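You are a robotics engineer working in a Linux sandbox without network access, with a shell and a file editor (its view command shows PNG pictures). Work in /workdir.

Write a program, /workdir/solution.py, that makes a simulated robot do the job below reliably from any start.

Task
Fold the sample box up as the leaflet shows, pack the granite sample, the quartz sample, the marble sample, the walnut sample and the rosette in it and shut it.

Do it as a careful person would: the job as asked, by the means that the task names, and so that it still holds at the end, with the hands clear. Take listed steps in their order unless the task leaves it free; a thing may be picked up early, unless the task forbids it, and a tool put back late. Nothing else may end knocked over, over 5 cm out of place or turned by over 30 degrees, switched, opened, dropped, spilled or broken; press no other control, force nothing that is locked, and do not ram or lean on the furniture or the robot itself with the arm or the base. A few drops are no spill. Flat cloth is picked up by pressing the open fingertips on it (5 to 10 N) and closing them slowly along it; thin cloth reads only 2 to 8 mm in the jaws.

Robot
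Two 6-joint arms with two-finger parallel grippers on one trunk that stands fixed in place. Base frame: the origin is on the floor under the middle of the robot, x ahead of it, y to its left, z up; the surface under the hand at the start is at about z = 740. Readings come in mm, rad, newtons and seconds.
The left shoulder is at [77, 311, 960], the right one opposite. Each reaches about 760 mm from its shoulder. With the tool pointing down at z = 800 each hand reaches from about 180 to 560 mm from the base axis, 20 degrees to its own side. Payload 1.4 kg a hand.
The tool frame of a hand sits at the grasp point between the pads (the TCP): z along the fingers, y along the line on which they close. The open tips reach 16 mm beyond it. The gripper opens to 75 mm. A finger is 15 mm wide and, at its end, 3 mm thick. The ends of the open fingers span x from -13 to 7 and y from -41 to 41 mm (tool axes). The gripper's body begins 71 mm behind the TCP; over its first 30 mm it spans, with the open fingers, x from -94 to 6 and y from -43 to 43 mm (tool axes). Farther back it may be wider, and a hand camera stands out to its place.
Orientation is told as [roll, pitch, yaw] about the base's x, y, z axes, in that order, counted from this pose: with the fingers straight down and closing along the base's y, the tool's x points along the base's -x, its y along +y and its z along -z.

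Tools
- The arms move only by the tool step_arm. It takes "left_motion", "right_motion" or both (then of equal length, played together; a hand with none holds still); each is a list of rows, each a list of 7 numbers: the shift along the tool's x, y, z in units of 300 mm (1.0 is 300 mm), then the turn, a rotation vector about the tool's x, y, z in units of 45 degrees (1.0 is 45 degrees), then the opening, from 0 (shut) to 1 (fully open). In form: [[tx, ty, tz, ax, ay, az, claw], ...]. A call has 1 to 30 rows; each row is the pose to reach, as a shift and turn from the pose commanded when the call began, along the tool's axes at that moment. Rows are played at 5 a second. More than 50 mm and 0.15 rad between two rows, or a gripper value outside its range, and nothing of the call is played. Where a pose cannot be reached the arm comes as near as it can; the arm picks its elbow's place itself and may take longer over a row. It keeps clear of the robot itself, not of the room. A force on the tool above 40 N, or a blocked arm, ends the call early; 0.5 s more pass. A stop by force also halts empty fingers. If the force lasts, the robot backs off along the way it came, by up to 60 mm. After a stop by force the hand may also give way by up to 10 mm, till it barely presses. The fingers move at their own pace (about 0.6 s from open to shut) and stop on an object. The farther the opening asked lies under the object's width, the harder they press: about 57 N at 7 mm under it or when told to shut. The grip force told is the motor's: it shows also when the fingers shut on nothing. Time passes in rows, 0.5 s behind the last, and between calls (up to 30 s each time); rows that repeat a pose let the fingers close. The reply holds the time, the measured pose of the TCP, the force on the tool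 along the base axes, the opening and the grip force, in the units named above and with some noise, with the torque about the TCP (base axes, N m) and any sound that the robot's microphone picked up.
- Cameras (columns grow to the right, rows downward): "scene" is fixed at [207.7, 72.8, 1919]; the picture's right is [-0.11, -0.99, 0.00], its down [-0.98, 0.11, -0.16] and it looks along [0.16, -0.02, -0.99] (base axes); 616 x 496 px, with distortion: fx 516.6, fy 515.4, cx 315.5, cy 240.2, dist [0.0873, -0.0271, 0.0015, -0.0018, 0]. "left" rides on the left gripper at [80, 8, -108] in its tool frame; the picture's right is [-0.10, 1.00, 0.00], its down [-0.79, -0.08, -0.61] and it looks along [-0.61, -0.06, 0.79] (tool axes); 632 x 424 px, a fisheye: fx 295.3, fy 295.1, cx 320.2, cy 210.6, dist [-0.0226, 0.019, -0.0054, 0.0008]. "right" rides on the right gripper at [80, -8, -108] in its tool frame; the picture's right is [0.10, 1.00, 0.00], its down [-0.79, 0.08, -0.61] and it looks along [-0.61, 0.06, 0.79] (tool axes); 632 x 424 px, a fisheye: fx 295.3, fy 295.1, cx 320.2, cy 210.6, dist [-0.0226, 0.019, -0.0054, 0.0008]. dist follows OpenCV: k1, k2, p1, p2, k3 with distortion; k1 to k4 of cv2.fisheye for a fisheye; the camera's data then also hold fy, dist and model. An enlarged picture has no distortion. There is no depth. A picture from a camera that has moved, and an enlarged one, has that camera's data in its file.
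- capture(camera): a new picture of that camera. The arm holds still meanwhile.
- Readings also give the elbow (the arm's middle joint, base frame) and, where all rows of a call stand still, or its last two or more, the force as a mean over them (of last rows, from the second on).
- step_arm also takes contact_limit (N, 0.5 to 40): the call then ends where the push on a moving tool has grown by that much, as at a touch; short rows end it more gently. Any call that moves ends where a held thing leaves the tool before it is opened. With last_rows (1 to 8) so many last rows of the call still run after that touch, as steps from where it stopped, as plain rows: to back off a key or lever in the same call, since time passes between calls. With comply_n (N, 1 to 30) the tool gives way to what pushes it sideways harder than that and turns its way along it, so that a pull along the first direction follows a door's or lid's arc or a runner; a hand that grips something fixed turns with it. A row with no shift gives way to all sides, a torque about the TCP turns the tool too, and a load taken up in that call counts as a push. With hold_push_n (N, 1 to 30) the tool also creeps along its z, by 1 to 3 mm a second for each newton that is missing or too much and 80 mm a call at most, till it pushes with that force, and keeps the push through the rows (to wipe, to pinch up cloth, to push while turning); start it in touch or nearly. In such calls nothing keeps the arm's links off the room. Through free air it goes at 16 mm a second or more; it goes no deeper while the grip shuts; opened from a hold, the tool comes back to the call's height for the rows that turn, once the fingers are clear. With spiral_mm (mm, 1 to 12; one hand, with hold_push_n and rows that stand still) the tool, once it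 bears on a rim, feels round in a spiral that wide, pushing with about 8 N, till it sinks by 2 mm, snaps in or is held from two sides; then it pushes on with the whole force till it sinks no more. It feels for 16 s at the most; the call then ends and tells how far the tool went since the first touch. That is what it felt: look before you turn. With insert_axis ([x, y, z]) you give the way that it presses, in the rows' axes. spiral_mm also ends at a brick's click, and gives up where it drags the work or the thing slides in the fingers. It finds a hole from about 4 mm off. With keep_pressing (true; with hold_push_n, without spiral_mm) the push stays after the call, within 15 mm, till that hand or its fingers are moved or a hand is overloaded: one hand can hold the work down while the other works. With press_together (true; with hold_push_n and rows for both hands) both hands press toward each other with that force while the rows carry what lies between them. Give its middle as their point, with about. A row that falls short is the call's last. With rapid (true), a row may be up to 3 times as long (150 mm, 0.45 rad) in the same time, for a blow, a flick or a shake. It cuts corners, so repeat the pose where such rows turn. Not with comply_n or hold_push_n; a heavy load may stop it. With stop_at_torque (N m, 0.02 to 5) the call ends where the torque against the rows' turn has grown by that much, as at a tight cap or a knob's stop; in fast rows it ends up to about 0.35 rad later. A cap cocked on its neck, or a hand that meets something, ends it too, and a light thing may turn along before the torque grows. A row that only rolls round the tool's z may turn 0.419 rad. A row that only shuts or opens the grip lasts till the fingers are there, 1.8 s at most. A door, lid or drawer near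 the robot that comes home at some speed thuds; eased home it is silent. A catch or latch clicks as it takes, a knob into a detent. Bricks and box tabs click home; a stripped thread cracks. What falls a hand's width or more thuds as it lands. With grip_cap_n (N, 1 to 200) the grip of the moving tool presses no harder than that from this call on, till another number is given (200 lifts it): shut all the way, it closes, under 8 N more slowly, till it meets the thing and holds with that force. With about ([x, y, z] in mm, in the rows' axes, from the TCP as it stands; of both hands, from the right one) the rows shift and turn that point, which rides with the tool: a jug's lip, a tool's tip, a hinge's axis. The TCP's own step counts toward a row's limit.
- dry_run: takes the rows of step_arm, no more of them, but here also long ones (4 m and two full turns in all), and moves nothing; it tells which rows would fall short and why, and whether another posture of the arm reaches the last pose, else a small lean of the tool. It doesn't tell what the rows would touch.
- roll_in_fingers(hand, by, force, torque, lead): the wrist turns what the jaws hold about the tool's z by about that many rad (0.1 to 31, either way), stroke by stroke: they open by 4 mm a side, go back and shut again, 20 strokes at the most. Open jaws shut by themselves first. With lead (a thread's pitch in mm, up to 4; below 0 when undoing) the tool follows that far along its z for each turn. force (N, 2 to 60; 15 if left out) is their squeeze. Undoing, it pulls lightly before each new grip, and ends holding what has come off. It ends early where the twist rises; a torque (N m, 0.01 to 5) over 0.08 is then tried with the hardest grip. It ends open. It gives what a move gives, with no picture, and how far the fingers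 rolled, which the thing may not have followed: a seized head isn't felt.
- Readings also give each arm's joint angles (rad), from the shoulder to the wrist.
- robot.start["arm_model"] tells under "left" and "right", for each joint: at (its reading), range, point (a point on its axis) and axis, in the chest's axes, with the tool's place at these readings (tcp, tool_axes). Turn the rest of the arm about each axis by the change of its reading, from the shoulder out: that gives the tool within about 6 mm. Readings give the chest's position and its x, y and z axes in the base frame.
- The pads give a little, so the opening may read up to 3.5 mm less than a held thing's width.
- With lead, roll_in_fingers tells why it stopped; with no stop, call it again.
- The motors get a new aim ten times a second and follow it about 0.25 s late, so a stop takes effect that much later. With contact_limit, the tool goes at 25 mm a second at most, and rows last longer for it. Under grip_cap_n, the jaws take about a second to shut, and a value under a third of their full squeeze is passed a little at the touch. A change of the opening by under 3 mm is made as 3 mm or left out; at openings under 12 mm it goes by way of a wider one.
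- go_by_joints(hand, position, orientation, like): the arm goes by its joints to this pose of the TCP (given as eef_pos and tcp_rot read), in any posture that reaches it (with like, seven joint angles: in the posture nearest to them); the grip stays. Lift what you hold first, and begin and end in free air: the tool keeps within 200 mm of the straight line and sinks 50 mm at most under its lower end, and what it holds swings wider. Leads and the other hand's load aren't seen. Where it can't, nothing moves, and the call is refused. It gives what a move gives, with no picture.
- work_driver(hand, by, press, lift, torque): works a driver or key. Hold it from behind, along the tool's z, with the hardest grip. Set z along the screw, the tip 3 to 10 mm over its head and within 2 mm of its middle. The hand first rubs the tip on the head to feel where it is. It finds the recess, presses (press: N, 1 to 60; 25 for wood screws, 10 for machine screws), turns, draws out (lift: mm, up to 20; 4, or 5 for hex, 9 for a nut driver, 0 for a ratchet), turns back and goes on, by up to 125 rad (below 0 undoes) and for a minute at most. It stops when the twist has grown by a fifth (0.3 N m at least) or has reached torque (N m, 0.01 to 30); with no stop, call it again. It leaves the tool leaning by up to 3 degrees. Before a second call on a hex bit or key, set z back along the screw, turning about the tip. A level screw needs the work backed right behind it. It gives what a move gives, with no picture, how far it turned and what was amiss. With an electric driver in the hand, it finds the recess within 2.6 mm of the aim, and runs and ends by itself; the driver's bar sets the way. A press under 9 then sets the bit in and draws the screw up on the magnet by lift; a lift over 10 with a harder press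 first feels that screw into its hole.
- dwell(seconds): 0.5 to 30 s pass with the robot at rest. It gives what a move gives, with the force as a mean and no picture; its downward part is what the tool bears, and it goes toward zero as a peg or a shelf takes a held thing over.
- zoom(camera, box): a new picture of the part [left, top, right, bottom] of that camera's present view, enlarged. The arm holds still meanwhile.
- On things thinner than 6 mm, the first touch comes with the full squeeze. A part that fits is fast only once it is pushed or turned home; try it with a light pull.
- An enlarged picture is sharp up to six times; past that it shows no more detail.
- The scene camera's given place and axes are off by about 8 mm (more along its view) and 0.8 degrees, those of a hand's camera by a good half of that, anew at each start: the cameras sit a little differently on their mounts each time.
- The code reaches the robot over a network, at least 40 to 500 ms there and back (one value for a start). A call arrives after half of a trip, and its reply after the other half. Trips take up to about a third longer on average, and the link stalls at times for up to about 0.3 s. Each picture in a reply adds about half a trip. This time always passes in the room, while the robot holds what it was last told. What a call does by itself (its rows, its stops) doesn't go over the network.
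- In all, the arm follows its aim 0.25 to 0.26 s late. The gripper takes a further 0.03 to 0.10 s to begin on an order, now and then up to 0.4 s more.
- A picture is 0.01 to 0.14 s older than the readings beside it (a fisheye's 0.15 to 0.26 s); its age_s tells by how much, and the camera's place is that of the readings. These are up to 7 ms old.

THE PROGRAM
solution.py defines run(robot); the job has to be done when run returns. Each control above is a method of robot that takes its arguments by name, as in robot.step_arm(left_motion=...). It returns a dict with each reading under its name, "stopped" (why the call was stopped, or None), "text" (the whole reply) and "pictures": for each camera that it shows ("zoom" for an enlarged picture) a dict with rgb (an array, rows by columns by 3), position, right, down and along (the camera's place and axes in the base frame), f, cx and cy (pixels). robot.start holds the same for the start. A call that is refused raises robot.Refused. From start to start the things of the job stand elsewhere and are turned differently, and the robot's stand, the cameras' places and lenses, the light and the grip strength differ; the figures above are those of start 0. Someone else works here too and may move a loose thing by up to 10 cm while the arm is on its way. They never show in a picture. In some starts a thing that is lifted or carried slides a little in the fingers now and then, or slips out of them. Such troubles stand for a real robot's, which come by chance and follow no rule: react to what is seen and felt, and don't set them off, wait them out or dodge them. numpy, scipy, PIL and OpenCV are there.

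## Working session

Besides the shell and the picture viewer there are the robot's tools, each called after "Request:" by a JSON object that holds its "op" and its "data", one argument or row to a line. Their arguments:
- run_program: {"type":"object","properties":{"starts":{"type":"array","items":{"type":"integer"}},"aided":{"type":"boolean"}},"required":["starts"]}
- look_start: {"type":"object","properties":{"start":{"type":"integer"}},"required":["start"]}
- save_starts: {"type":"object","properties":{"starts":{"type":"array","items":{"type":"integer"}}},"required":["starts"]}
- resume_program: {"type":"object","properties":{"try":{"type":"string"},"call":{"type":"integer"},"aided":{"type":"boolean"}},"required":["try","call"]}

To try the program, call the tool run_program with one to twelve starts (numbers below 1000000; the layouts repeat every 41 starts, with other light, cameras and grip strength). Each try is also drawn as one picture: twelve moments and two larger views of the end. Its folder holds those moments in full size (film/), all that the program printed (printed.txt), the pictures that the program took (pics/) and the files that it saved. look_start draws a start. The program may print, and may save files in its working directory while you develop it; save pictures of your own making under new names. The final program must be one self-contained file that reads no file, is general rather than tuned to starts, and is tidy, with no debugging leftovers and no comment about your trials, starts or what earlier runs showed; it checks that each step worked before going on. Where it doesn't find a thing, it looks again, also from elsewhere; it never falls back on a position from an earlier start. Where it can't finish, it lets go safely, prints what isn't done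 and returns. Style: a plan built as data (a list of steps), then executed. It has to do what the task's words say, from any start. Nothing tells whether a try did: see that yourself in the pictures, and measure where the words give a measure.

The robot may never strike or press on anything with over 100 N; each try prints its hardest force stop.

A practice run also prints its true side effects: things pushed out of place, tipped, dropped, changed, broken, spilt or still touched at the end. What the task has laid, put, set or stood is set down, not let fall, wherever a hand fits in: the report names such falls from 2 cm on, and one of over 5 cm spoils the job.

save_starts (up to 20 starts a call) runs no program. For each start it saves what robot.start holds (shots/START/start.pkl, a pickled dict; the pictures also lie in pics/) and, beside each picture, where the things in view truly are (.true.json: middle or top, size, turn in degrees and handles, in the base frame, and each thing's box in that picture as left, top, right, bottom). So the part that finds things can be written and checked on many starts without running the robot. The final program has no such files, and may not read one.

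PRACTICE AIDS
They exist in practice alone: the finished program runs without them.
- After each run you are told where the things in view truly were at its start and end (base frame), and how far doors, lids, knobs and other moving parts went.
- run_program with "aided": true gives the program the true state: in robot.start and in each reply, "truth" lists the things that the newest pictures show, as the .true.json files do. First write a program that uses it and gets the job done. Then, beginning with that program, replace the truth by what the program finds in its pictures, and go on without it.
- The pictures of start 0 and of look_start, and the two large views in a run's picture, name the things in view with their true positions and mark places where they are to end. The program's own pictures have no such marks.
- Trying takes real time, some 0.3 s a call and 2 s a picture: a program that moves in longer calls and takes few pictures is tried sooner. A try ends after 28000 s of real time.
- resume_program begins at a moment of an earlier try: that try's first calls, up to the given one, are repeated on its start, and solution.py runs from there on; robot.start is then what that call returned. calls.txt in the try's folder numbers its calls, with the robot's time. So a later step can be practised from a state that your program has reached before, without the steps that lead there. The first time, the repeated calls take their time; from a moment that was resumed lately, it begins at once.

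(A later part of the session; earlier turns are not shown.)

```bash
cd /workdir; cat src/c_box.py src/d_view.py src/dev.py
```

```text
# ----------------------------------------------------------------- the box
# Box frame: origin on the table under the middle of the floor, y toward the lid, z up.

CARD = 3.0
HALF_OUTLINE = [
    (36.5, -188.6), (37.7, -191.5), (68.9, -191.5), (70.7, -188.6), (90.7, -188.6), (94.2, -133.8), (97.6, -133.6),
    (97.4, -79.3), (100.2, -79.3), (100.2, -138), (135.8, -138), (145.8, -118), (146, -79.2), (147.8, -79.2),
    (147.8, 79.2), (146, 79.2), (145.8, 118), (135.8, 138), (100.2, 138), (100.2, 79.2), (97.2, 79.2), (97, 134),
    (93, 134), (92.9, 140), (100.8, 141.7), (110.7, 148.4), (119, 157.9), (127.9, 171.5), (135.3, 187.5),
    (135.3, 263.7), (93.2, 279.7), (93, 287), (87.7, 287), (75.7, 330)]


def mirrored(half):
    return np.array(half + [(-x, y) for x, y in half[::-1]], float)


OUTLINE = mirrored(HALF_OUTLINE)
SLOTS = [np.array([(s * 34.7, -77.4), (s * 34.7, -72.5), (s * 71.9, -72.5), (s * 71.9, -77.4)])[::s] for s in (1, -1)]


def edge_points(polygons, step=5.0, shortest=8.0):
    """Points along the sides of anticlockwise polygons, with their outward normals."""
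    points, normals = [], []
    for polygon in polygons:
        for a, b in zip(polygon, np.roll(polygon, -1, 0)):
            length = np.linalg.norm(b - a)
            if length >= shortest:
                n = max(1, int((length - 4) / step))
                d = (b - a) / length
                points.append(a + np.outer(2 + (np.arange(n) + 0.5) / n * (length - 4), d))
                normals.append(np.tile([d[1], -d[0]], (n, 1)))
    return np.concatenate(points), np.concatenate(normals)


class Panel:
    """A panel as it lies in the flat blank: its parent, a point of its crease, the way out from there, its corners."""

    def __init__(self, parent, crease, out, corners, spread=45.0, width=None):
        self.parent, self.crease, self.out = parent, vec(*crease, CARD / 2), vec(*out, 0)
        self.axis = np.cross(self.out, UP)
        corners = np.array(corners, float)
        area = (corners[:, 0] * np.roll(corners[:, 1], -1) - corners[:, 1] * np.roll(corners[:, 0], -1)).sum()
        self.corners = corners if area > 0 else corners[::-1]
        self.width = np.median(np.sort((self.corners - crease) @ out)[-2:]) if width is None else width
        self.grips = (-spread, 0, spread)
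        low, high = corners.min(0) + 8, corners.max(0) - 4
        inside = [p for p in np.mgrid[low[0]:high[0]:16, low[1]:high[1]:16].reshape(2, -1).T
                  if cv2.pointPolygonTest(np.float32(corners), tuple(p), False) > 0]
        flat = np.array([*self.corners, *edge_points([self.corners], 12)[0], *inside])
        self.points = np.c_[flat, np.full(len(flat), CARD / 2)]

    def frame(self, along=0.0):
        """On the table under the crease: x outward, y along the crease."""
        return Pose(self.crease * (1, 1, 0) - along * self.axis, np.c_[self.out, -self.axis, UP])


PANELS = {
    "floor": Panel(None, (0, 0), (0, 1), mirrored([(96.5, -81.6), (96.5, 81.6)])),
    "front wall": Panel("floor", (0, -81.6), (0, -1), mirrored([(97.5, -132.6), (97.5, -81.6)])),
    "wall top": Panel("front wall", (0, -132.6), (0, -1), mirrored([(93.8, -139.5), (94.2, -132.6)])),
    "inner wall": Panel("wall top", (0, -139.5), (0, -1), mirrored(HALF_OUTLINE[:5] + [(93.8, -139.5)]), 15, 49.1),
    "back wall": Panel("floor", (0, 81.6), (0, 1), mirrored([(97.1, 81.6), (97.1, 132.6)])),
    "lid": Panel("back wall", (0, 132.6), (0, 1), mirrored([(93, 132.6), (93, 285.7)])),
    "lid flap": Panel("lid", (0, 285.7), (0, 1), mirrored([(88, 285.7), (75.7, 330)]), 30)}
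SIDES = {"right": 1, "left": -1}
for side, s in SIDES.items():
    PANELS[side + " side"] = Panel("floor", (s * 96.5, 0), (s, 0), [(s * x, y) for x, y in (
        (96.5, -78), (147.8, -78), (147.8, 78), (96.5, 78))])
    for end, e in (("front", -1), ("back", 1)):
        PANELS[f"{side} {end} ear"] = Panel(side + " side", (s * 123, e * 78), (0, e), [(s * x, e * y) for x, y in (
            (100.2, 78), (100.2, 138), (135.8, 138), (145.8, 118), (146, 78))])
    PANELS[side + " lid wing"] = Panel("lid", (s * 92.4, 225), (s, 0), [(s * x, y) for x, y in (
        [(92.4, 140)] + HALF_OUTLINE[24:30] + [(92.4, 280)])], 20)


def fold(angles):
    """Where each panel's flat coordinates get to with the creases at these angles (numbers or arrays)."""
    poses = {}
    for name, panel in PANELS.items():
        R = about(panel.axis, angles.get(name, 0.0))
        turn = Pose(panel.crease - R @ panel.crease, R)
        poses[name] = poses[panel.parent] @ turn if panel.parent else turn
    return poses


def card_points(angles, without=()):
    poses = fold(angles)
    return np.concatenate([poses[name] @ panel.points for name, panel in PANELS.items() if name not in without])


# Each sample's length, width and height, and its place in the box: x, y and the axis along which the fingers close.
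SAMPLES = {"granite sample": (50, 50, 20), "quartz sample": (50, 50, 20), "marble sample": (50, 50, 20),
           "walnut sample": (70, 45, 19), "rosette": (56, 56, 20)}
PLACES = {"granite sample": (-57, 37, "y"), "quartz sample": (0, 37, "y"), "marble sample": (57, 37, "y"),
          "walnut sample": (-40, -27, "y"), "rosette": (42, -28, "x")}


# ----------------------------------------------------------------- cameras

class View:
    """A picture with its lens and the place of its camera."""

    def __init__(self, picture, pose=None):
        self.rgb = np.asarray(picture["rgb"])
        self.pose = camera_pose(picture) if pose is None else pose
        self.focal = vec(picture["f"], picture.get("fy", picture["f"]))
        self.centre = vec(picture["cx"], picture["cy"])
        self.model, self.dist = picture.get("model"), picture.get("dist")

    def project(self, points, pose=None):
        c = (pose or self.pose).inv() @ points
        x, y, z, k = c[..., 0], c[..., 1], c[..., 2], self.dist
        if self.model == "fisheye":
            r = np.hypot(x, y) + 1e-9
            a = np.arctan2(r, z)
            s = a * (1 + a ** 2 * (k[0] + a ** 2 * (k[1] + a ** 2 * (k[2] + a ** 2 * k[3])))) / r
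            u, v = np.where(a < 1.06, x * s, -9), y * s
        else:
            z = np.maximum(z, 1e-3)
            u, v = np.clip(x / z, -1.5, 1.5), np.clip(y / z, -1.5, 1.5)
            if self.model == "radial":
                r2 = u * u + v * v
                s = 1 + r2 * (k[0] + r2 * (k[1] + r2 * k[4]))
                u, v = u * s + 2 * k[2] * u * v + k[3] * (r2 + 2 * u * u), v * s + k[2] * (r2 + 2 * v * v) + 2 * k[3] * u * v
        return np.stack([u, v], -1) * self.focal + self.centre


def sample(image, uv, outside=0):
    """Bilinear values of an image at pixel places of any shape."""
    uv = np.asarray(uv, np.float32)
    flat = uv.reshape(1, -1, 2) if uv.ndim != 3 else uv
    out = cv2.remap(image, flat, None, cv2.INTER_LINEAR, borderMode=cv2.BORDER_CONSTANT, borderValue=outside)
    return out.reshape(uv.shape[:-1] + image.shape[2:])


# --------------------------------------------------------------- the blank

def dark_mask(view):
    """Where the picture shows the black grippers (or anything else as dark)."""
    value = cv2.GaussianBlur(view.rgb.max(2), (0, 0), 1)
    mask = cv2.morphologyEx((value < 0.45 * np.percentile(value, 90)).astype(np.uint8), cv2.MORPH_OPEN, np.ones((5, 5)))
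    return cv2.dilate(mask, np.ones((9, 9))).astype(np.float32)


def find_edges(image, blocked, uv, normal, reach):
    """The steepest fall of brightness along each normal: its distance and whether there is one."""
    blur = max(0.7, reach / 12)
    steps = np.arange(-reach - 1, reach + 1.01, 0.5)
    line = uv[:, None] + steps[None, :, None] * normal[:, None]
    value = sample(cv2.GaussianBlur(image, (0, 0), blur), line)
    bad = sample(blocked, line, 1) > 0.01
    fall = np.where(bad[:, 1:-1], 0, value[:, :-2] - value[:, 2:])
    i = np.clip(fall.argmax(1), 1, fall.shape[1] - 2)
    a, b, c = (fall[np.arange(len(i)), i + k] for k in (-1, 0, 1))
    distance = steps[1:-1][i] + 0.5 * np.clip(0.5 * (a - c) / (a - 2 * b + c - 1e-6), -1, 1)
    return distance, (b > 5.6 / blur) & (a > 0) & (c > 0) & ~bad[:, len(steps) // 2]


def fit_blank(view, blank, reaches=(30, 20, 12, 8, 5, 3, 3)):
    """The camera's pose relative to the flat blank, its information matrix and the count of agreeing edge points."""
    flat, normals = edge_points([OUTLINE] + SLOTS)
    slit = (np.abs(np.abs(flat[:, 0]) - 98.5) < 2.5) & (np.abs(flat[:, 1]) < 139) & (np.abs(normals[:, 0]) > 0.9)
    narrow = slit | ((np.abs(flat[:, 1] + 75) < 4) & (np.abs(flat[:, 0]) < 73))
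    points = np.c_[flat, np.full(len(flat), CARD)]
    normals = np.c_[normals, np.zeros(len(flat))]
    blue, blocked = view.rgb[..., 2].astype(np.float32), dark_mask(view)
    camera = blank.inv() @ view.pose
    for reach in reaches:
        uv = view.project(points, camera)
        along = unit(view.project(points + np.cross(UP, normals), camera) - uv + 1e-9)
        n = np.c_[along[:, 1], -along[:, 0]]
        n *= np.sign(((view.project(points + normals, camera) - uv) * n).sum(1))[:, None]
        distance, found = find_edges(blue, blocked, uv, n, reach)
        found &= ~narrow | (reach <= 4)
        J = np.stack([((view.project(points, nudge(camera, e)) - uv) * n).sum(1) / e.sum()
                      for e in np.diag([0.1] * 3 + [1e-3] * 3)], 1)
        J[~found] = 0
        x = np.zeros(6)
        for k in range(8):
            weight = found / (1 + ((distance - J @ x) / max(0.4, reach / 4 / (1 + k / 3))) ** 2) ** 2
            H = (J.T * weight) @ J + np.diag([1e-3] * 3 + [1e2] * 3)
            x = np.linalg.solve(H, (J.T * weight) @ distance)
        camera = nudge(camera, x)
    return camera, H, int((weight > 0.5).sum())


# ------------------------------------------------------------- calibration

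def calibrate(arms, shots, blank):
    """Fits joint offsets, camera mounts and the blank's pose to shots (hand, q, camera in the blank, information)."""
    fixed = []
    for hand, q, seen, H in shots:
        spread = 0.3 ** 2 * np.linalg.inv(H) + np.diag([0.5 ** 2] * 3 + [np.radians(0.12) ** 2] * 3)
        fixed.append((q + SAG * weight_torques(hand, q), np.linalg.cholesky(np.linalg.inv(spread)).T))
    prior = np.r_[np.tile(np.r_[[0.8, 0.6, 0.6, 1.5, 1.5, 1.5], [4.0] * 3, np.radians([0.5] * 3)], 2), 50, 50, 0.3, 0.3]

    def unpack(x):
        x = x * prior
        mounts = {h: nudge(arms[h].mount_told, x[12 * i + 6:12 * i + 12]) for i, h in enumerate(HANDS)}
        return {h: x[12 * i:12 * i + 6] for i, h in enumerate(HANDS)}, mounts, nudge(blank, [*x[24:27], 0, 0, x[27]])

    def misses(x):
        offsets, mounts, place = unpack(x)
        out = []
        for (hand, _, seen, _), (q, weight) in zip(shots, fixed):
            d = (place @ seen).inv() @ tool_at(hand, q + offsets[hand]) @ mounts[hand]
            out.append(weight @ np.r_[d.p, log_rot(d.R)])
        return np.r_[np.concatenate(out), x]

    best = least_squares(misses, np.zeros(28), loss="soft_l1", f_scale=2.0, max_nfev=12)
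    offsets, mounts, place = unpack(best.x)
    for h in HANDS:
        arms[h].offset, arms[h].mount = offsets[h], mounts[h]
    return place, np.linalg.norm(best.fun[:-28].reshape(-1, 6), axis=1)


# ---- development helpers
import pickle, os, time
np.set_printoptions(precision=1, suppress=True, linewidth=200)
SHORT = {'right side': 'RS', 'left side': 'LS', 'right front ear': 'RFE', 'left front ear': 'LFE', 'right back ear': 'RBE', 'left back ear': 'LBE',
         'front wall': 'FW', 'wall top': 'WT', 'inner wall': 'IW', 'back wall': 'BW', 'lid': 'LID', 'lid flap': 'FLAP', 'right lid wing': 'RW', 'left lid wing': 'LW'}
def truth_line(reply):
    o = []
    for t in reply.get('truth', []):
        n = t['name'][11:]
        if t['name'] == 'sample box': o.insert(0, 'box %s y%d t%s' % ([int(c) for c in t['centre']], t['yaw'] % 360, t['tilt']))
        elif n in SHORT and abs(t['now']) > 1.5: o.append('%s=%.0f' % (SHORT[n], t['now']))
    return ' '.join(o)
class Counter:
    def __init__(self, robot, n=0):
        self._r, self.n, self.start, self.Refused = robot, n, robot.start, robot.Refused
    def __getattr__(self, name):
        def call(**kw):
            try:
                r = getattr(self._r, name)(**kw)
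            finally:
                self.n += 1
            self.last = r
            odd = [l for l in r['text'].split('\n') if name in ('step_arm', 'go_by_joints', 'dwell') and not l.startswith(('time_s', 'left_', 'right_', 'chest ')) and 'joints allow a turn' not in l and 'stops so far' not in l]
            if odd or r['stopped']: print('  <%d %s: %s | %s>' % (self.n, name, r['stopped'], ' / '.join(odd)[:250]))
            return r
        return call
class _P(pickle.Pickler):
    def persistent_id(self, o):
        if isinstance(o, Counter): return 'robot'
        if (isinstance(o, type) or callable(o)) and globals().get(getattr(o, '__name__', '')) is o and getattr(o, '__module__', '') == __name__: return o.__name__
def save_state(job, note='', *things):
    robot = job.body.robot; coming, job.coming = job.coming, []
    _P(open('state_%d.pkl' % robot.n, 'wb')).dump((job,) + things); job.coming = coming
    print('[state %d t=%.0f] %s' % (robot.n, robot.last.get('time_s', -1), note))
def load_state(robot, run, call):
    robot = Counter(robot, call); robot.last = robot.start
    class U(pickle.Unpickler):
        def persistent_load(self, i): return robot if i == 'robot' else globals()[i]
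    out = U(open('/workdir/runs/%s/state_%d.pkl' % (run, call), 'rb')).load()
    return out if len(out) > 1 else out[0]
def tip(job, h, point=(0, 0, 16)):
    a, F = job.arms[h], job.scene.box
    return '%s tip %s goal %s F %s w %.1f g %.0f' % (h[0], F.inv() @ (a.pose @ point), F.inv() @ (a.goal @ point), F.R.T @ a.force, a.width, a.grip)
class TruthEyes:
    def __init__(self, body, scene):
        self.body, self.scene, self.fix, self.now, self.B = body, scene, Pose(), {}, None
        self.read(body.robot.start); self.use()
    def read(self, r):
        T = {t['name']: t for t in r['truth']}
        self.now.update({n[11:]: t['now'] for n, t in T.items() if 'now' in t})
        self.things = {n: T[n] for n in SAMPLES if n in T}
        if 'sample box' not in T: return
        a, b = [(0, 0)], [T['sample box']['centre'][:2]]
        for n in ('right side', 'left side', 'front wall', 'back wall'):
            if 'sample box ' + n in T: a.append(PANELS[n].crease[:2]); b.append(T['sample box ' + n]['pivot'][:2])
        a, b = np.array(a, float), np.array(b, float)
        yaw = T['sample box']['yaw']
        if len(a) >= 4:
            za, zb = (a - a.mean(0)) @ (1, 1j), (b - b.mean(0)) @ (1, 1j)
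            yaw = yaw + 0.7 * wrap(np.degrees(np.angle((zb * za.conj()).sum())) - yaw)
        p = b.mean(0) - rz(yaw)[:2, :2] @ a.mean(0)
        self.B = on_table(p[0], p[1], yaw)
    def use(self):
        self.scene.box = self.fix @ self.B; self.scene.angles.update(self.now)
        for n, t in self.things.items():
            if t['centre'][2] < 751.5: self.scene.samples[n] = self.fix @ on_table(*t['centre'][:2], t['yaw'])
    def log(self, h, note, quiet=False):
        body = self.body; v = body.look(h); r = body.robot.last; a = body.arms[h]
        before = (self.scene.box.p, self.scene.box.R, dict(self.scene.angles))
        self.read(r); B = self.fix @ self.B
        if not quiet: print('#%d %s %s: %s' % (body.robot.n, h, note, truth_line(r)))
        pickle.dump(dict(picture=r['pictures'][h], pose=(v.pose.p, v.pose.R), q=a.q, width=a.width, hand=h, note=note, truth=r['truth'], now=dict(self.now), before=before,
                         B=(B.p, B.R), fix=(self.fix.p, self.fix.R), tools={k: (b.pose.p, b.pose.R, b.width, b.q + b.offset) for k, b in body.arms.items()}), open('look_%03d.pkl' % body.robot.n, 'wb'))
        return v
    def check_box(self, h, expected=None):
        self.log(h, str(expected or 'hover'), not expected); self.use()
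    def check_sample(self, h, name):
        self.log(h, name, True); self.use()
    def note(self, h, text, w=230):
        if not NOTES: return
        r = self.body.robot.zoom(camera=h, box=[320 - w, 424 - w * 1.34, 320 + w, 424]); self.read(r)
        print('#%d %s %s: %s' % (self.body.robot.n, h, text, truth_line(r)))
    def snap(self, note='', size=450, at=(0, 0, 20)):
        v, B = self.view, self.B
        u = v.project(B @ vec(*at)); w = size * v.focal[0] / np.linalg.norm(B.p - v.pose.p) / 2
        r = self.body.robot.zoom(camera='scene', box=[float(np.clip(c, 0, m)) for c, m in zip((u[0] - w, u[1] - w * .8, u[0] + w, u[1] + w * .8), (616, 496, 616, 496))])
        print('#%d %s: %s' % (self.body.robot.n, note, truth_line(r))); self.read(r)
NOTES = True
def dev_calibrate(job):
    body, blank, shots = job.body, job.scene.box, []
    job.park()
    for h in HANDS:
        arm = body.arms[h]
        c = blank.p
        az = np.degrees(np.arctan2(c[1] - SHOULDER[h][1], c[0] - 60))
        for roll, pitch, spin, dist in ((0, -5, 0, 300), (-25, -10, 30, 230), (25, -20, 80, 260), (-20, 10, 95, 300), (0, -30, 0, 280), (25, -10, -30, 230), (20, 10, -95, 300), (-25, -20, -80, 260)):
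            R = rz(az) @ rx(roll) @ ry(pitch) @ rz(spin) @ TOOL_DOWN
            best = None
            for k in range(8):
                d = R @ unit([-0.45, 0, 0.89])
                cam = c - d * dist - rz(az) @ vec(20 * k, 0, 0)
                P = Pose(cam - R @ vec(80, 0, -108), R)
                P.p[2] = max(P.p[2], 830)
                if job.scene.arm_room(h, arm.solve(P)) > 6: best = P; break
            if best is None: continue
            job.travel(h, best); body.wait(0.5)
            seen, H, n = fit_blank(job.eyes.log(h, 'cal', True), blank)
            if n > 60: shots.append((h, arm.q.copy(), seen, H))
        job.park(h)
    place, miss = calibrate(body.arms, shots, blank)
    print('cal', len(shots), miss, place.p, place.yaw(), [a.offset for a in body.arms.values()])
    job.eyes.fix = place @ blank.inv(); job.eyes.use()
def dev_job(robot, edge, leaf):
    job = Job(Counter(robot)); job.eyes = TruthEyes(job.body, job.scene); job.eyes.view = View(robot.start['pictures']['scene'])
    job.scene.edge, job.scene.leaflet = edge, Pose((leaf[0], leaf[1], TABLE_Z), rz(leaf[2]) @ ry(-60))
    dev_calibrate(job)
    sc = job.scene
    job.sides = sorted(SIDES, key=lambda d: -sc.cast(Act(sc.angles, Flip.kinds(d + ' side', sc.angles)), sc.box).score)
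    return job
def dev_run(job, first=0, last=None):
    plan = make_plan(job.sides)
    for i, step in list(enumerate(plan))[first:last]:
        job.coming = plan[i + 1:]
        save_state(job, 'before step %d %s' % (i, step.title))
        for _ in range(step.tries):
            if step.done(job.scene): break
            step.do(job, step)
        if not step.done(job.scene):
            print('FAILED', step.title); break
    save_state(job, 'end')
```

```bash
cd /workdir; cat src/e_strokes.py
```

```text
# ----------------------------------------------------------------- strokes
# A stroke gives the waypoints of one hand in the frame of the box.

def upright(camera, lean=0.0, toward=0.0):
    """Tool axes with the fingers down and the camera toward azimuth `camera`; the top then leans toward `toward`."""
    return rz(toward) @ ry(lean) @ rz(camera - toward) @ np.diag([1.0, -1.0, -1.0])


def across(lean, side, tilt):
    """Tool axes for fingers that close across a crease. The top leans outward by `lean` and toward the camera,
    which is on `side`, by `tilt`."""
    return ry(lean) @ rx(-tilt * side) @ upright(90 * side)


def tool(at, R, point=TIP):
    """The pose that has `point` of the tool at `at`."""
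    return Pose(at - R @ point, R)


def rim(width, angle, strip=0.0):
    """The lower edge of a panel's free rim in its crease's frame; a strip behind the crease turns half as far."""
    return vec(0, 0, CARD / 2) + ry(-angle) @ vec(width, 0, -CARD / 2) + (ry(-angle / 2) - np.eye(3)) @ vec(strip, 0, 0)


class Stroke:
    hands = HANDS
    touches = ()      # the panels that it is meant to touch
    moves = {}        # the angles to which it takes panels
    beside = [slice(None)]    # the keys that it is at during each stroke of the other hand
    cost = 0.0        # how much less it is liked than the plainest of its kind
    farthest = 900.0  # how far from the shoulder the arm is firm enough for it

    def keys(self):
        """The waypoints by which its room is judged; the first is where it begins."""
        raise NotImplementedError


class Flip(Stroke):
    """Starts a panel off the table: one fingertip pins the card behind the crease, the other grips the rim and
    the hand rolls over."""

    ROLL, PIN, SQUEEZE = 34.0, 24.0, 17
    farthest = 475.0

    def __init__(self, name, angles, along, side, tilt):
        self.frame, self.side, self.tilt = PANELS[name].frame(along), side, tilt
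        self.pin = vec(-2.5 if name == "inner wall" else -4, 0, CARD)
        self.span = rim(PANELS[name].width, max(angles[name], 0))[0] + 1
        self.touches, self.cost = (name,), abs(tilt) / 2 + abs(along) / 30

    @classmethod
    def kinds(cls, name, angles):
        return [cls(name, angles, a, s, t) for a in PANELS[name].grips for s in (1, -1) for t in (-15, 0, 15)]

    def at(self, roll, wider=0.0, shift=(0, 0, 0), pin=0.0, lift=0.0, **how):
        gap = self.span + wider
        inner, outer = vec(6 * np.sign(self.tilt), -self.side * (gap / 2 + 3), 16), vec(0, self.side * gap / 2, 16)
        pose = tool(self.pin + shift, across(3 - roll, self.side, self.tilt), inner)
        lift = lift * (ry(-roll) @ UP)
        return To(pose, gap if wider else None, [(-pin * UP - lift, inner), (lift, outer)], **how).placed(self.frame)

    def land(self):
        return [self.at(0, 7, (-2, 0, 8)), self.at(0, 7, (-2, 0, -1), speed=50), self.at(0, 7, (-2, 0, -1), self.PIN - 3, -7, speed=100)]

    def gripped(self, width):
        """Takes in where the fingers found the rim; tells whether they did."""
        off = self.span - 1 - width
        self.pin[0] += np.clip(off, -6, 6)
        self.span -= np.clip(off, -6, 6)
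        return abs(off) < 9

    def roll(self, start, end):
        return [self.at(a, pin=self.PIN, lift=6 * min(a / 24, 1)) for a in np.linspace(start, end, 3)[1:]]

    def leave(self, roll=ROLL):
        return [self.at(roll, 12, pin=8, rows=2), self.at(roll, 12, (0, 0, 2)), self.at(roll, 12, (0, 0, 50))]

    def keys(self):
        return [self.at(0, 7, (-2, 0, 65)), self.land()[-1], self.at(self.ROLL, 1, pin=self.PIN, lift=6), self.leave()[-1]]


class Bend(Stroke):
    """Forks the rim of a raised panel, pinches it and bends it well over, so that it springs back about upright."""

    def __init__(self, name, angles, along, side, tilt, lean, top):
        panel, self.top = PANELS[name], top
        self.frame, self.width, self.side, self.tilt = panel.frame(along), panel.width, side, tilt
        self.rest, self.strip = max(angles[name], 13), 6.9 * (name == "inner wall")
        self.lean = min(lean, 90 - self.rest)
        self.depth = min((rim(self.width, self.rest)[2] - 3 * sin(self.lean) - 0.5) / cos(self.lean) - 6 * abs(sin(tilt)), 24)
        self.touches = (name, *(n for n in PANELS if PANELS[n].parent == name))
        self.cost = abs(tilt) / 3 + abs(along) / 30 + abs(lean - 15) / 2 + (124 - top) * 0.6

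    @classmethod
    def kinds(cls, name, angles):
        return [cls(name, angles, a, s, t, lean, top) for a in PANELS[name].grips for s in (1, -1) for t in (-15, 0, 15)
                for lean, top in ((15, 124), (8, 124), (15, 100))]

    def gap(self, angle):
        slant = max(90 - self.lean - angle, 0)
        return (self.depth * sin(slant) + CARD) / cos(slant)

    def at(self, angle, wider=0.0, shift=(0, 0, 0), press=0.0, **how):
        gap = min(self.gap(angle) + max(wider, 0), OPEN)
        place = rim(self.width, angle, self.strip * (angle > self.rest)) + shift
        pose = tool(place, across(min(self.lean, 90 - angle), self.side, self.tilt), vec(0, self.side * gap / 2, 16 - self.depth))
        return To(pose, gap + min(wider, 0), [(-press * UP, TIP)], **how).placed(self.frame)

    def fork(self):
        return [self.at(self.rest, 12, (8, 0, 30)), self.at(self.rest, 12, (5, 0, 0), speed=80), self.at(self.rest, rows=2)]

    def bend(self):
        return ([self.at(a, -2) for a in np.linspace(self.rest, 90 - self.lean, 9)[1:]] + [self.at(90 - self.lean, -3)]
                + [self.at(a, -3, press=4) for a in np.linspace(90 - self.lean, self.top, 8)[1:]] + [To(rows=2)])

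    def leave(self):
        return [self.at(a, -3) for a in (self.top - 18, 85, 75)] + [self.at(75, 24, (8, 0, 0), rows=2), self.at(75, 24, (10, 0, 50))]

    def keys(self):
        return [self.at(self.rest, 12, (8, 0, 60)), self.fork()[1], self.at(90, -3), self.at(self.top, -3, press=4), self.leave()[-1]]


class Hold(Stroke):
    """The shut fingertips pressed on the floor of the box."""

    PRESS = 18.0

    def __init__(self, place, camera, lean, toward):
        self.place, self.R = vec(*place, CARD), upright(camera, lean, toward)
        self.corner = vec(6, 3, 16) * np.r_[-np.sign(np.round(self.R[2, :2], 2)), 1]
        self.cost = abs(lean - 20) / 4

    @classmethod
    def kinds(cls, rows):
        return [cls((x, y), c + t, lean, t) for x in (-40, 0, 40) for y in rows for t in range(0, 360, 45)
                for lean, c in ((10, 0), (25, 0), (25, 45), (25, -45), (25, 90), (25, -90), (40, 75), (40, -75))]

    def at(self, height, press=0.0, **how):
        return To(tool(self.place + height * UP, self.R, self.corner), 0, [(-press * UP, self.corner)], **how)

    def land(self):
        return [self.at(8), self.at(-1, speed=50), self.at(-1, self.PRESS, speed=100)]

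    def leave(self):
        return [self.at(-1), self.at(85)]

    def keys(self):
        return [self.at(85), self.at(0, self.PRESS)]


class Twist(Stroke):
    """Pinches an ear from above and turns it round its crease."""

    TOP, WALL = 110.0, 80.0

    def __init__(self, name, angles, side, tilt):
        wall = PANELS[name].parent
        self.frame, self.side, self.tilt = PANELS[wall].frame(), side, tilt
        self.end = np.sign(PANELS[name].out[1] * PANELS[wall].out[0])
        self.rest, self.start = angles[wall], angles[name]
        self.touches, self.moves, self.cost = (name, wall), {name: self.TOP, wall: self.WALL}, abs(tilt) / 3

    @classmethod
    def kinds(cls, name, angles):
        return [cls(name, angles, s, t) for s in (1, -1) for t in (-15, 0, 15)]

    def at(self, angle, gap=0.0, out=0.0, wall=WALL, **how):
        radius = 32 if self.side != self.end else 42
        ear = turn_about((0, 0, CARD / 2), ry(90 - wall)) @ turn_about((0, self.end * 78, 0), rz(self.end * angle))
        pose = ear @ tool(vec(0, self.end * (78 + radius), 30 + out), across(0, self.side, self.tilt))
        return To(pose, gap, [], **how).placed(self.frame)

    def fork(self):
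        to_rest = Pose(self.frame.R @ (rim(45, self.rest) - rim(45, self.WALL)))
        return [self.at(self.start, 40, 60).placed(to_rest), self.at(self.start, 40, speed=100).placed(to_rest), self.at(self.start, 3, rows=3)]

    def bend(self):
        return ([self.at(a, speed=np.interp(a, (30, 80), (150, 50))) for a in np.linspace(self.start, self.TOP, 10)]
                + [self.at(self.TOP, rows=3)])

    def leave(self):
        wall = (self.WALL + self.rest) / 2
        return [self.at(90), self.at(75), self.at(75, 36, wall=wall, rows=3), self.at(75, 36, 60, wall=wall)]

    def keys(self):
        return self.fork()[:2] + [self.at(a) for a in (55, self.TOP)] + self.leave()[-1:]


class Raise(Stroke):
    """Pinches the standing inner wall and lifts the front wall by it."""

    TOP, DEPTH = 78.0, 22.0
    touches, moves = ("front wall", "wall top", "inner wall"), {"front wall": TOP, "inner wall": 30}

    def __init__(self, angles, side, tilt):
        self.frame, self.side, self.tilt = PANELS["front wall"].frame(), side, tilt
        self.start, self.rest = angles["front wall"], angles["wall top"] + angles["inner wall"]
        self.cost = abs(tilt) / 3

    @classmethod
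    def kinds(cls, angles):
        return [cls(angles, s, t) for s in (1, -1) for t in (-15, 0, 15)]

    def at(self, angle, gap=0.0, out=0.0, lift=0.0, **how):
        slope = min(self.rest + angle, np.interp(angle, (0, self.TOP), (self.rest + 15, 105)))
        place = vec(0, 0, CARD / 2) + ry(-angle) @ vec(57.9, 0, 0) + ry(-slope) @ vec(49.1 - self.DEPTH + out, 0, 0)
        return To(tool(place, across(90 - slope, self.side, self.tilt)), gap, [(ry(-angle) @ UP * lift, TIP)], **how).placed(self.frame)

    def fork(self):
        return [self.at(self.start, 44, 60), self.at(self.start, 44, speed=100), self.at(self.start, 3, rows=3), self.at(self.start)]

    def bend(self):
        return [self.at(a, lift=2.5, speed=100) for a in np.linspace(self.start, self.TOP, 9)[1:]] + [self.at(self.TOP, lift=2.5, rows=2)]

    def leave(self):
        return [self.at(60), self.at(42), self.at(42, 40, rows=3), self.at(42, 40, 45)]

    def keys(self):
        return self.fork()[:2] + [self.at(35), self.bend()[-1]] + self.leave()[-1:]


class Heave(Stroke):
    """Pinches a wing hard and swings the lid and the back wall up by it."""

    def __init__(self, wing, angles, top, camera, tilt, slant):
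        name = wing + " lid wing"
        self.sign, self.top, self.camera, self.tilt, self.slant = SIDES[wing], top, camera, tilt, slant
        self.rest, self.back, self.lid = angles[name], angles["back wall"], angles["lid"]
        self.frame = PANELS[name].frame(self.sign * np.interp(tilt, (20, 60), (-25, 5)))
        self.touches = ("back wall", "lid", "lid flap", "right lid wing", "left lid wing")
        self.moves = {"back wall": top, "lid": 0}
        self.cost = abs(tilt - 30) / 10 + abs(slant - 80) / 5

    @classmethod
    def kinds(cls, angles, top):
        grips = [(-1, 0), (-1, 20), (1, 15), (1, 30), (1, 45), (1, 60)]
        return [cls(w, angles, top, c, t, slant) for w in SIDES for c, t in grips for slant in (68, 80, 95)]

    def at(self, back, lid, gap=0.0, out=0.0, pull=0.0, **how):
        R = across(90 - self.slant, self.sign * self.camera, self.tilt * self.camera)
        place = vec(0, 0, CARD / 2) + ry(-(self.rest if gap else self.slant)) @ vec(17, 0, 0)
        flat = self.frame @ tool(place - out * R[:, 2], R)
        hinge = flat.inv() @ vec(92 * self.sign, 132.6, 1.5)
        pose = fold({"back wall": back, "lid": lid})["lid"] @ flat
        return To(pose, gap, [(rx(back) @ UP * pull, hinge)], **how)

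    def fork(self):
        start = self.back, self.lid
        return [self.at(*start, 40, 55), self.at(*start, 40, speed=100), self.at(*start, 3, rows=3), self.at(*start)]

    def bend(self):
        way = np.linspace((self.back, self.lid), (self.top, -7), 8)[1:]
        return [self.at(b, lid, pull=np.interp(b, (20, 85, 108), (2, 3.5, 7)), speed=120) for b, lid in way] + [To(rows=2)]

    def leave(self):
        rest = 0.69 * (self.top - 19)
        return [self.at(rest + 15, -3, pull=1), self.at(rest, -3), self.at(rest, -3, 40, rows=3), self.at(rest, -3, 40, 55)]

    def keys(self):
        return self.fork()[:2] + self.bend()[3:7:3] + self.leave()[-1:]


class Pinch(Stroke):
    """Pinches a side from above at an angle, to carry the box or to set the side upright."""

    def __init__(self, name, angles, along, side, tilt, angle):
        self.frame, self.side, self.tilt = PANELS[name].frame(along), side, tilt
        self.name, self.rest, self.angle = name, angles[name], max(angle, min(angles[name], 90))
        self.touches = (name, *(n for n in PANELS if PANELS[n].parent == name))
        self.cost = abs(tilt) / 3 + abs(along) / 30 + abs(self.angle - self.rest) / 8

    @classmethod
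    def kinds(cls, name, angles, upright):
        return [cls(name, angles, *how) for how in product((-50, 0, 50), (1, -1), (-15, 0, 15, 30), upright)]

    def at(self, angle=None, gap=0.0, out=0.0, press=0.0, **how):
        place = vec(0, 0, CARD / 2 + out) + ry(-(angle or self.angle)) @ vec(43, 0, 0)
        return To(tool(place, across(90 - self.angle, self.side, self.tilt), vec(0, 0, 0)), gap, [(-press * UP, TIP)], **how).placed(self.frame)

    def land(self, press=0.0):
        return [self.at(self.rest, 44, speed=100), self.at(gap=6, rows=4), self.at(), self.at(press=press, rows=3)]

    def leave(self):
        slack = (self.rest + self.angle) / 2
        return [self.at(rows=2), self.at(slack, 44, rows=3), self.at(slack, 44, 60)]

    def keys(self):
        return [self.at(self.rest, 44, 60), self.at(self.rest, 44), self.at()]


class Roll(Stroke):
    """One finger stands the front wall up and backs it; the other rolls the inner wall down over the ears.
    The palm then presses the tabs into their slots."""

    touches = ("front wall", "wall top", "inner wall", "right front ear", "left front ear", "right side", "left side")
    moves, beside = {"front wall": 90}, [slice(0, 4), slice(3, 4), slice(3, 4), slice(3, 5)]

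    def __init__(self, angles, side, along, tilt):
        self.side, self.along, self.tilt, self.rest = side, side * along, tilt, min(angles["front wall"], 60)
        self.cost = abs(tilt) / 5

    @classmethod
    def kinds(cls, angles):
        return [cls(angles, s, a, t) for s in (1, -1) for a in (36, 50) for t in (0, -12)]

    def at(self, y, z, lean, gap, back=(0, 0), lead=(0, 0), shut=False, speed=80, **how):
        """The backing pad's tip is at (y, z); `back` and `lead` are the two fingers' forces."""
        tips = [vec(0, k * self.side * gap / 2, 16) for k in (1, -1)]
        pose = tool(vec(self.along, y, z), rz(-90) @ across(lean, self.side, self.tilt), tips[0])
        return To(pose, 0 if shut else gap, [(vec(0, *f), tip) for f, tip in zip((back, lead), tips)], speed, **how)

    def behind(self, angle, clear=0.0, out=0.0, push=0.0, gap=OPEN, **how):
        along, normal = vec(-cos(angle), sin(angle)), vec(sin(angle), cos(angle))
        return self.at(*(vec(-81.6, 1.5) + (42 + out) * along - (1.5 + clear) * normal), 42, gap, push * normal, **how)

    def land(self):
        return [self.behind(self.rest, 5, 75), self.behind(self.rest, 14, 25, speed=150), self.behind(self.rest, 12)]

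    def stand(self):
        return ([self.behind(a, push=np.interp(a - self.rest, (0, 25), (0, 4))) for a in np.linspace(self.rest, 90, 6)]
                + [self.behind(90, push=4, gap=56, rows=3)])

    def beak(self):
        return [self.at(-84, 44, 65, 60, (4, 0), rows=2), self.at(-84, 44, 65, 23, (4, 0), rows=4), self.clamp(7)]

    def clamp(self, push):
        return self.at(-84, 44, 65, 23, (push, -2 - push / 2), (0, -13 - push / 3), rows=4)

    def roll(self):
        return [self.at(-83, z, lean, gap, back, (0, -down), rows=3) for z, lean, gap, back, down in (
            (25, 60, 40, (6, -3), 3), (21, 52, 36, (5, -5), 6), (22, 42, 28, (4, -5), 12))]

    def squeeze(self):
        return [self.at(-83, z, lean, gap, (0, -5), (0, -down), True, rows=3) for z, lean, gap, down in (
            (24, 32, 24, 16), (26, 22, 19, 20), (28, 12, 14, 22), (30, 2, 10, 22))]

    def palm(self, height, press=0.0, gap=None, **how):
        corner, pose = vec(-94, 0, -71), tool(vec(self.along, -77.5, 0), rz(-90) @ across(0, self.side, -26))
        return To(pose.shifted(UP * (56 + height - (pose @ corner)[2])), gap, [(-press * UP, corner)], **how)

    def leave(self):
        return [self.palm(0), self.palm(2, gap=30, rows=3), self.palm(70)]

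    def keys(self):
        return (self.land()[::2] + [self.stand()[-1], self.clamp(13)] + self.squeeze()[::3]
                + [self.palm(0, 30, 12), self.palm(70, gap=30)])


def lid_point(back, opening, along, depth=0.0):
    """A point `along` the lid from its hinge and `depth` under it; `opening` is the lid's slope above the rim."""
    return (vec(0, 81.6, 1.5) + 51 * vec(0, cos(back), sin(back)) + along * vec(0, -cos(opening), sin(opening))
            - depth * vec(0, sin(opening), cos(opening)))


class Tuck(Stroke):
    """Shut fingertips press a wing inward and lead the lid down by it."""

    WAY = [(62, 85), (72, 68), (82, 58), (88, 52), (90, 45), (90, 38), (90, 30)]
    ALONG, DEPTH, PUSH = 45.0, 24.0, 5.5

    def __init__(self, wing, angles, camera, lean, turn):
        self.sign, self.rest = SIDES[wing], angles[wing + " lid wing"]
        self.start = angles["back wall"], 180 - angles["back wall"] - angles["lid"]
        toward = 90 - self.sign * (90 - turn)
        self.R = upright(toward + camera, lean, toward)
        self.touches = (wing + " lid wing", wing + " side")
        self.cost = abs(lean - 38) / 4 + abs(turn) / 10 + (abs(camera) != 90) * 3

    @classmethod
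    def kinds(cls, wing, angles):
        return [cls(wing, angles, c, lean, t) for c in (90, -90) for lean in (38, 48) for t in (-25, 0, 25)]

    def at(self, back, opening, wing, clear=0.0, height=0.0, push=0.0, pull=0.0, **how):
        place = lid_point(back, opening, self.ALONG, self.DEPTH * sin(wing)) + height * UP
        place[0] = self.sign * (96.4 + self.DEPTH * cos(wing) + clear)
        return To(tool(place, self.R), 0, [(vec(-self.sign * push, -pull, 0), TIP)], **how)

    def land(self):
        return [self.at(*self.start, self.rest, 20), self.at(*self.start, self.rest, 2, speed=80), self.at(*self.start, 110, push=self.PUSH, speed=60)]

    def lower(self):
        return [self.at(b, a, 110, push=self.PUSH, pull=np.interp(b, (self.start[0], 90), (0, 1.3)), speed=60)
                for b, a in self.WAY if a < self.start[1]]

    def leave(self):
        return [self.at(*self.WAY[-1], 90, 5, 5, pull=1), self.at(*self.WAY[-1], 90, 25, 20), self.at(*self.WAY[-1], 90, 50, 70)]

    def keys(self):
        return [self.at(*self.start, self.rest, 45, 50)] + self.land()[:1] + self.lower()[-1:] + self.leave()[-1:]


class Take(Stroke):
    """Grips a sample across its width, in the sample's frame."""

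    hands = ("left",)
    FORCE = 28

    def __init__(self, name, quarter, tilt, skew=0.0):
        self.width, self.tilt, self.quarter = SAMPLES[name][1], tilt, quarter
        turn = rz(90 * quarter + skew)
        self.grip = tool(turn @ vec(0, -3 * sin(tilt), 4 + 6 * abs(sin(tilt))), turn @ across(0, 1, tilt))
        self.cost = abs(tilt - 10) / 6 + abs(skew) / 3

    @classmethod
    def kinds(cls, name, tilts, skews=(0,)):
        quarters = (1, 3) if SAMPLES[name][0] > SAMPLES[name][1] else range(4)
        return [cls(name, *how) for how in product(quarters, tilts, skews)]

    def at(self, height, gap=0.0, **how):
        return To(self.grip.shifted(height * UP), gap, [], **how)

    def keys(self):
        return [self.at(70, OPEN), self.at(0, OPEN)]


class Put(Take):
    """Sets a sample down at its place in the box."""

    def __init__(self, name, quarter, tilt):
        super().__init__(name, quarter, tilt)
        self.grip = self.grip.shifted(vec(*PLACES[name][:2], CARD))

    @classmethod
    def kinds(cls, name, tilts=(0, 12, 22)):
        return [cls(name, q, t) for q in ((1, 3) if PLACES[name][2] == "y" else (0, 2)) for t in tilts]

    def keys(self):
        return [self.at(70, self.width), self.at(0, self.width + 6)]
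```

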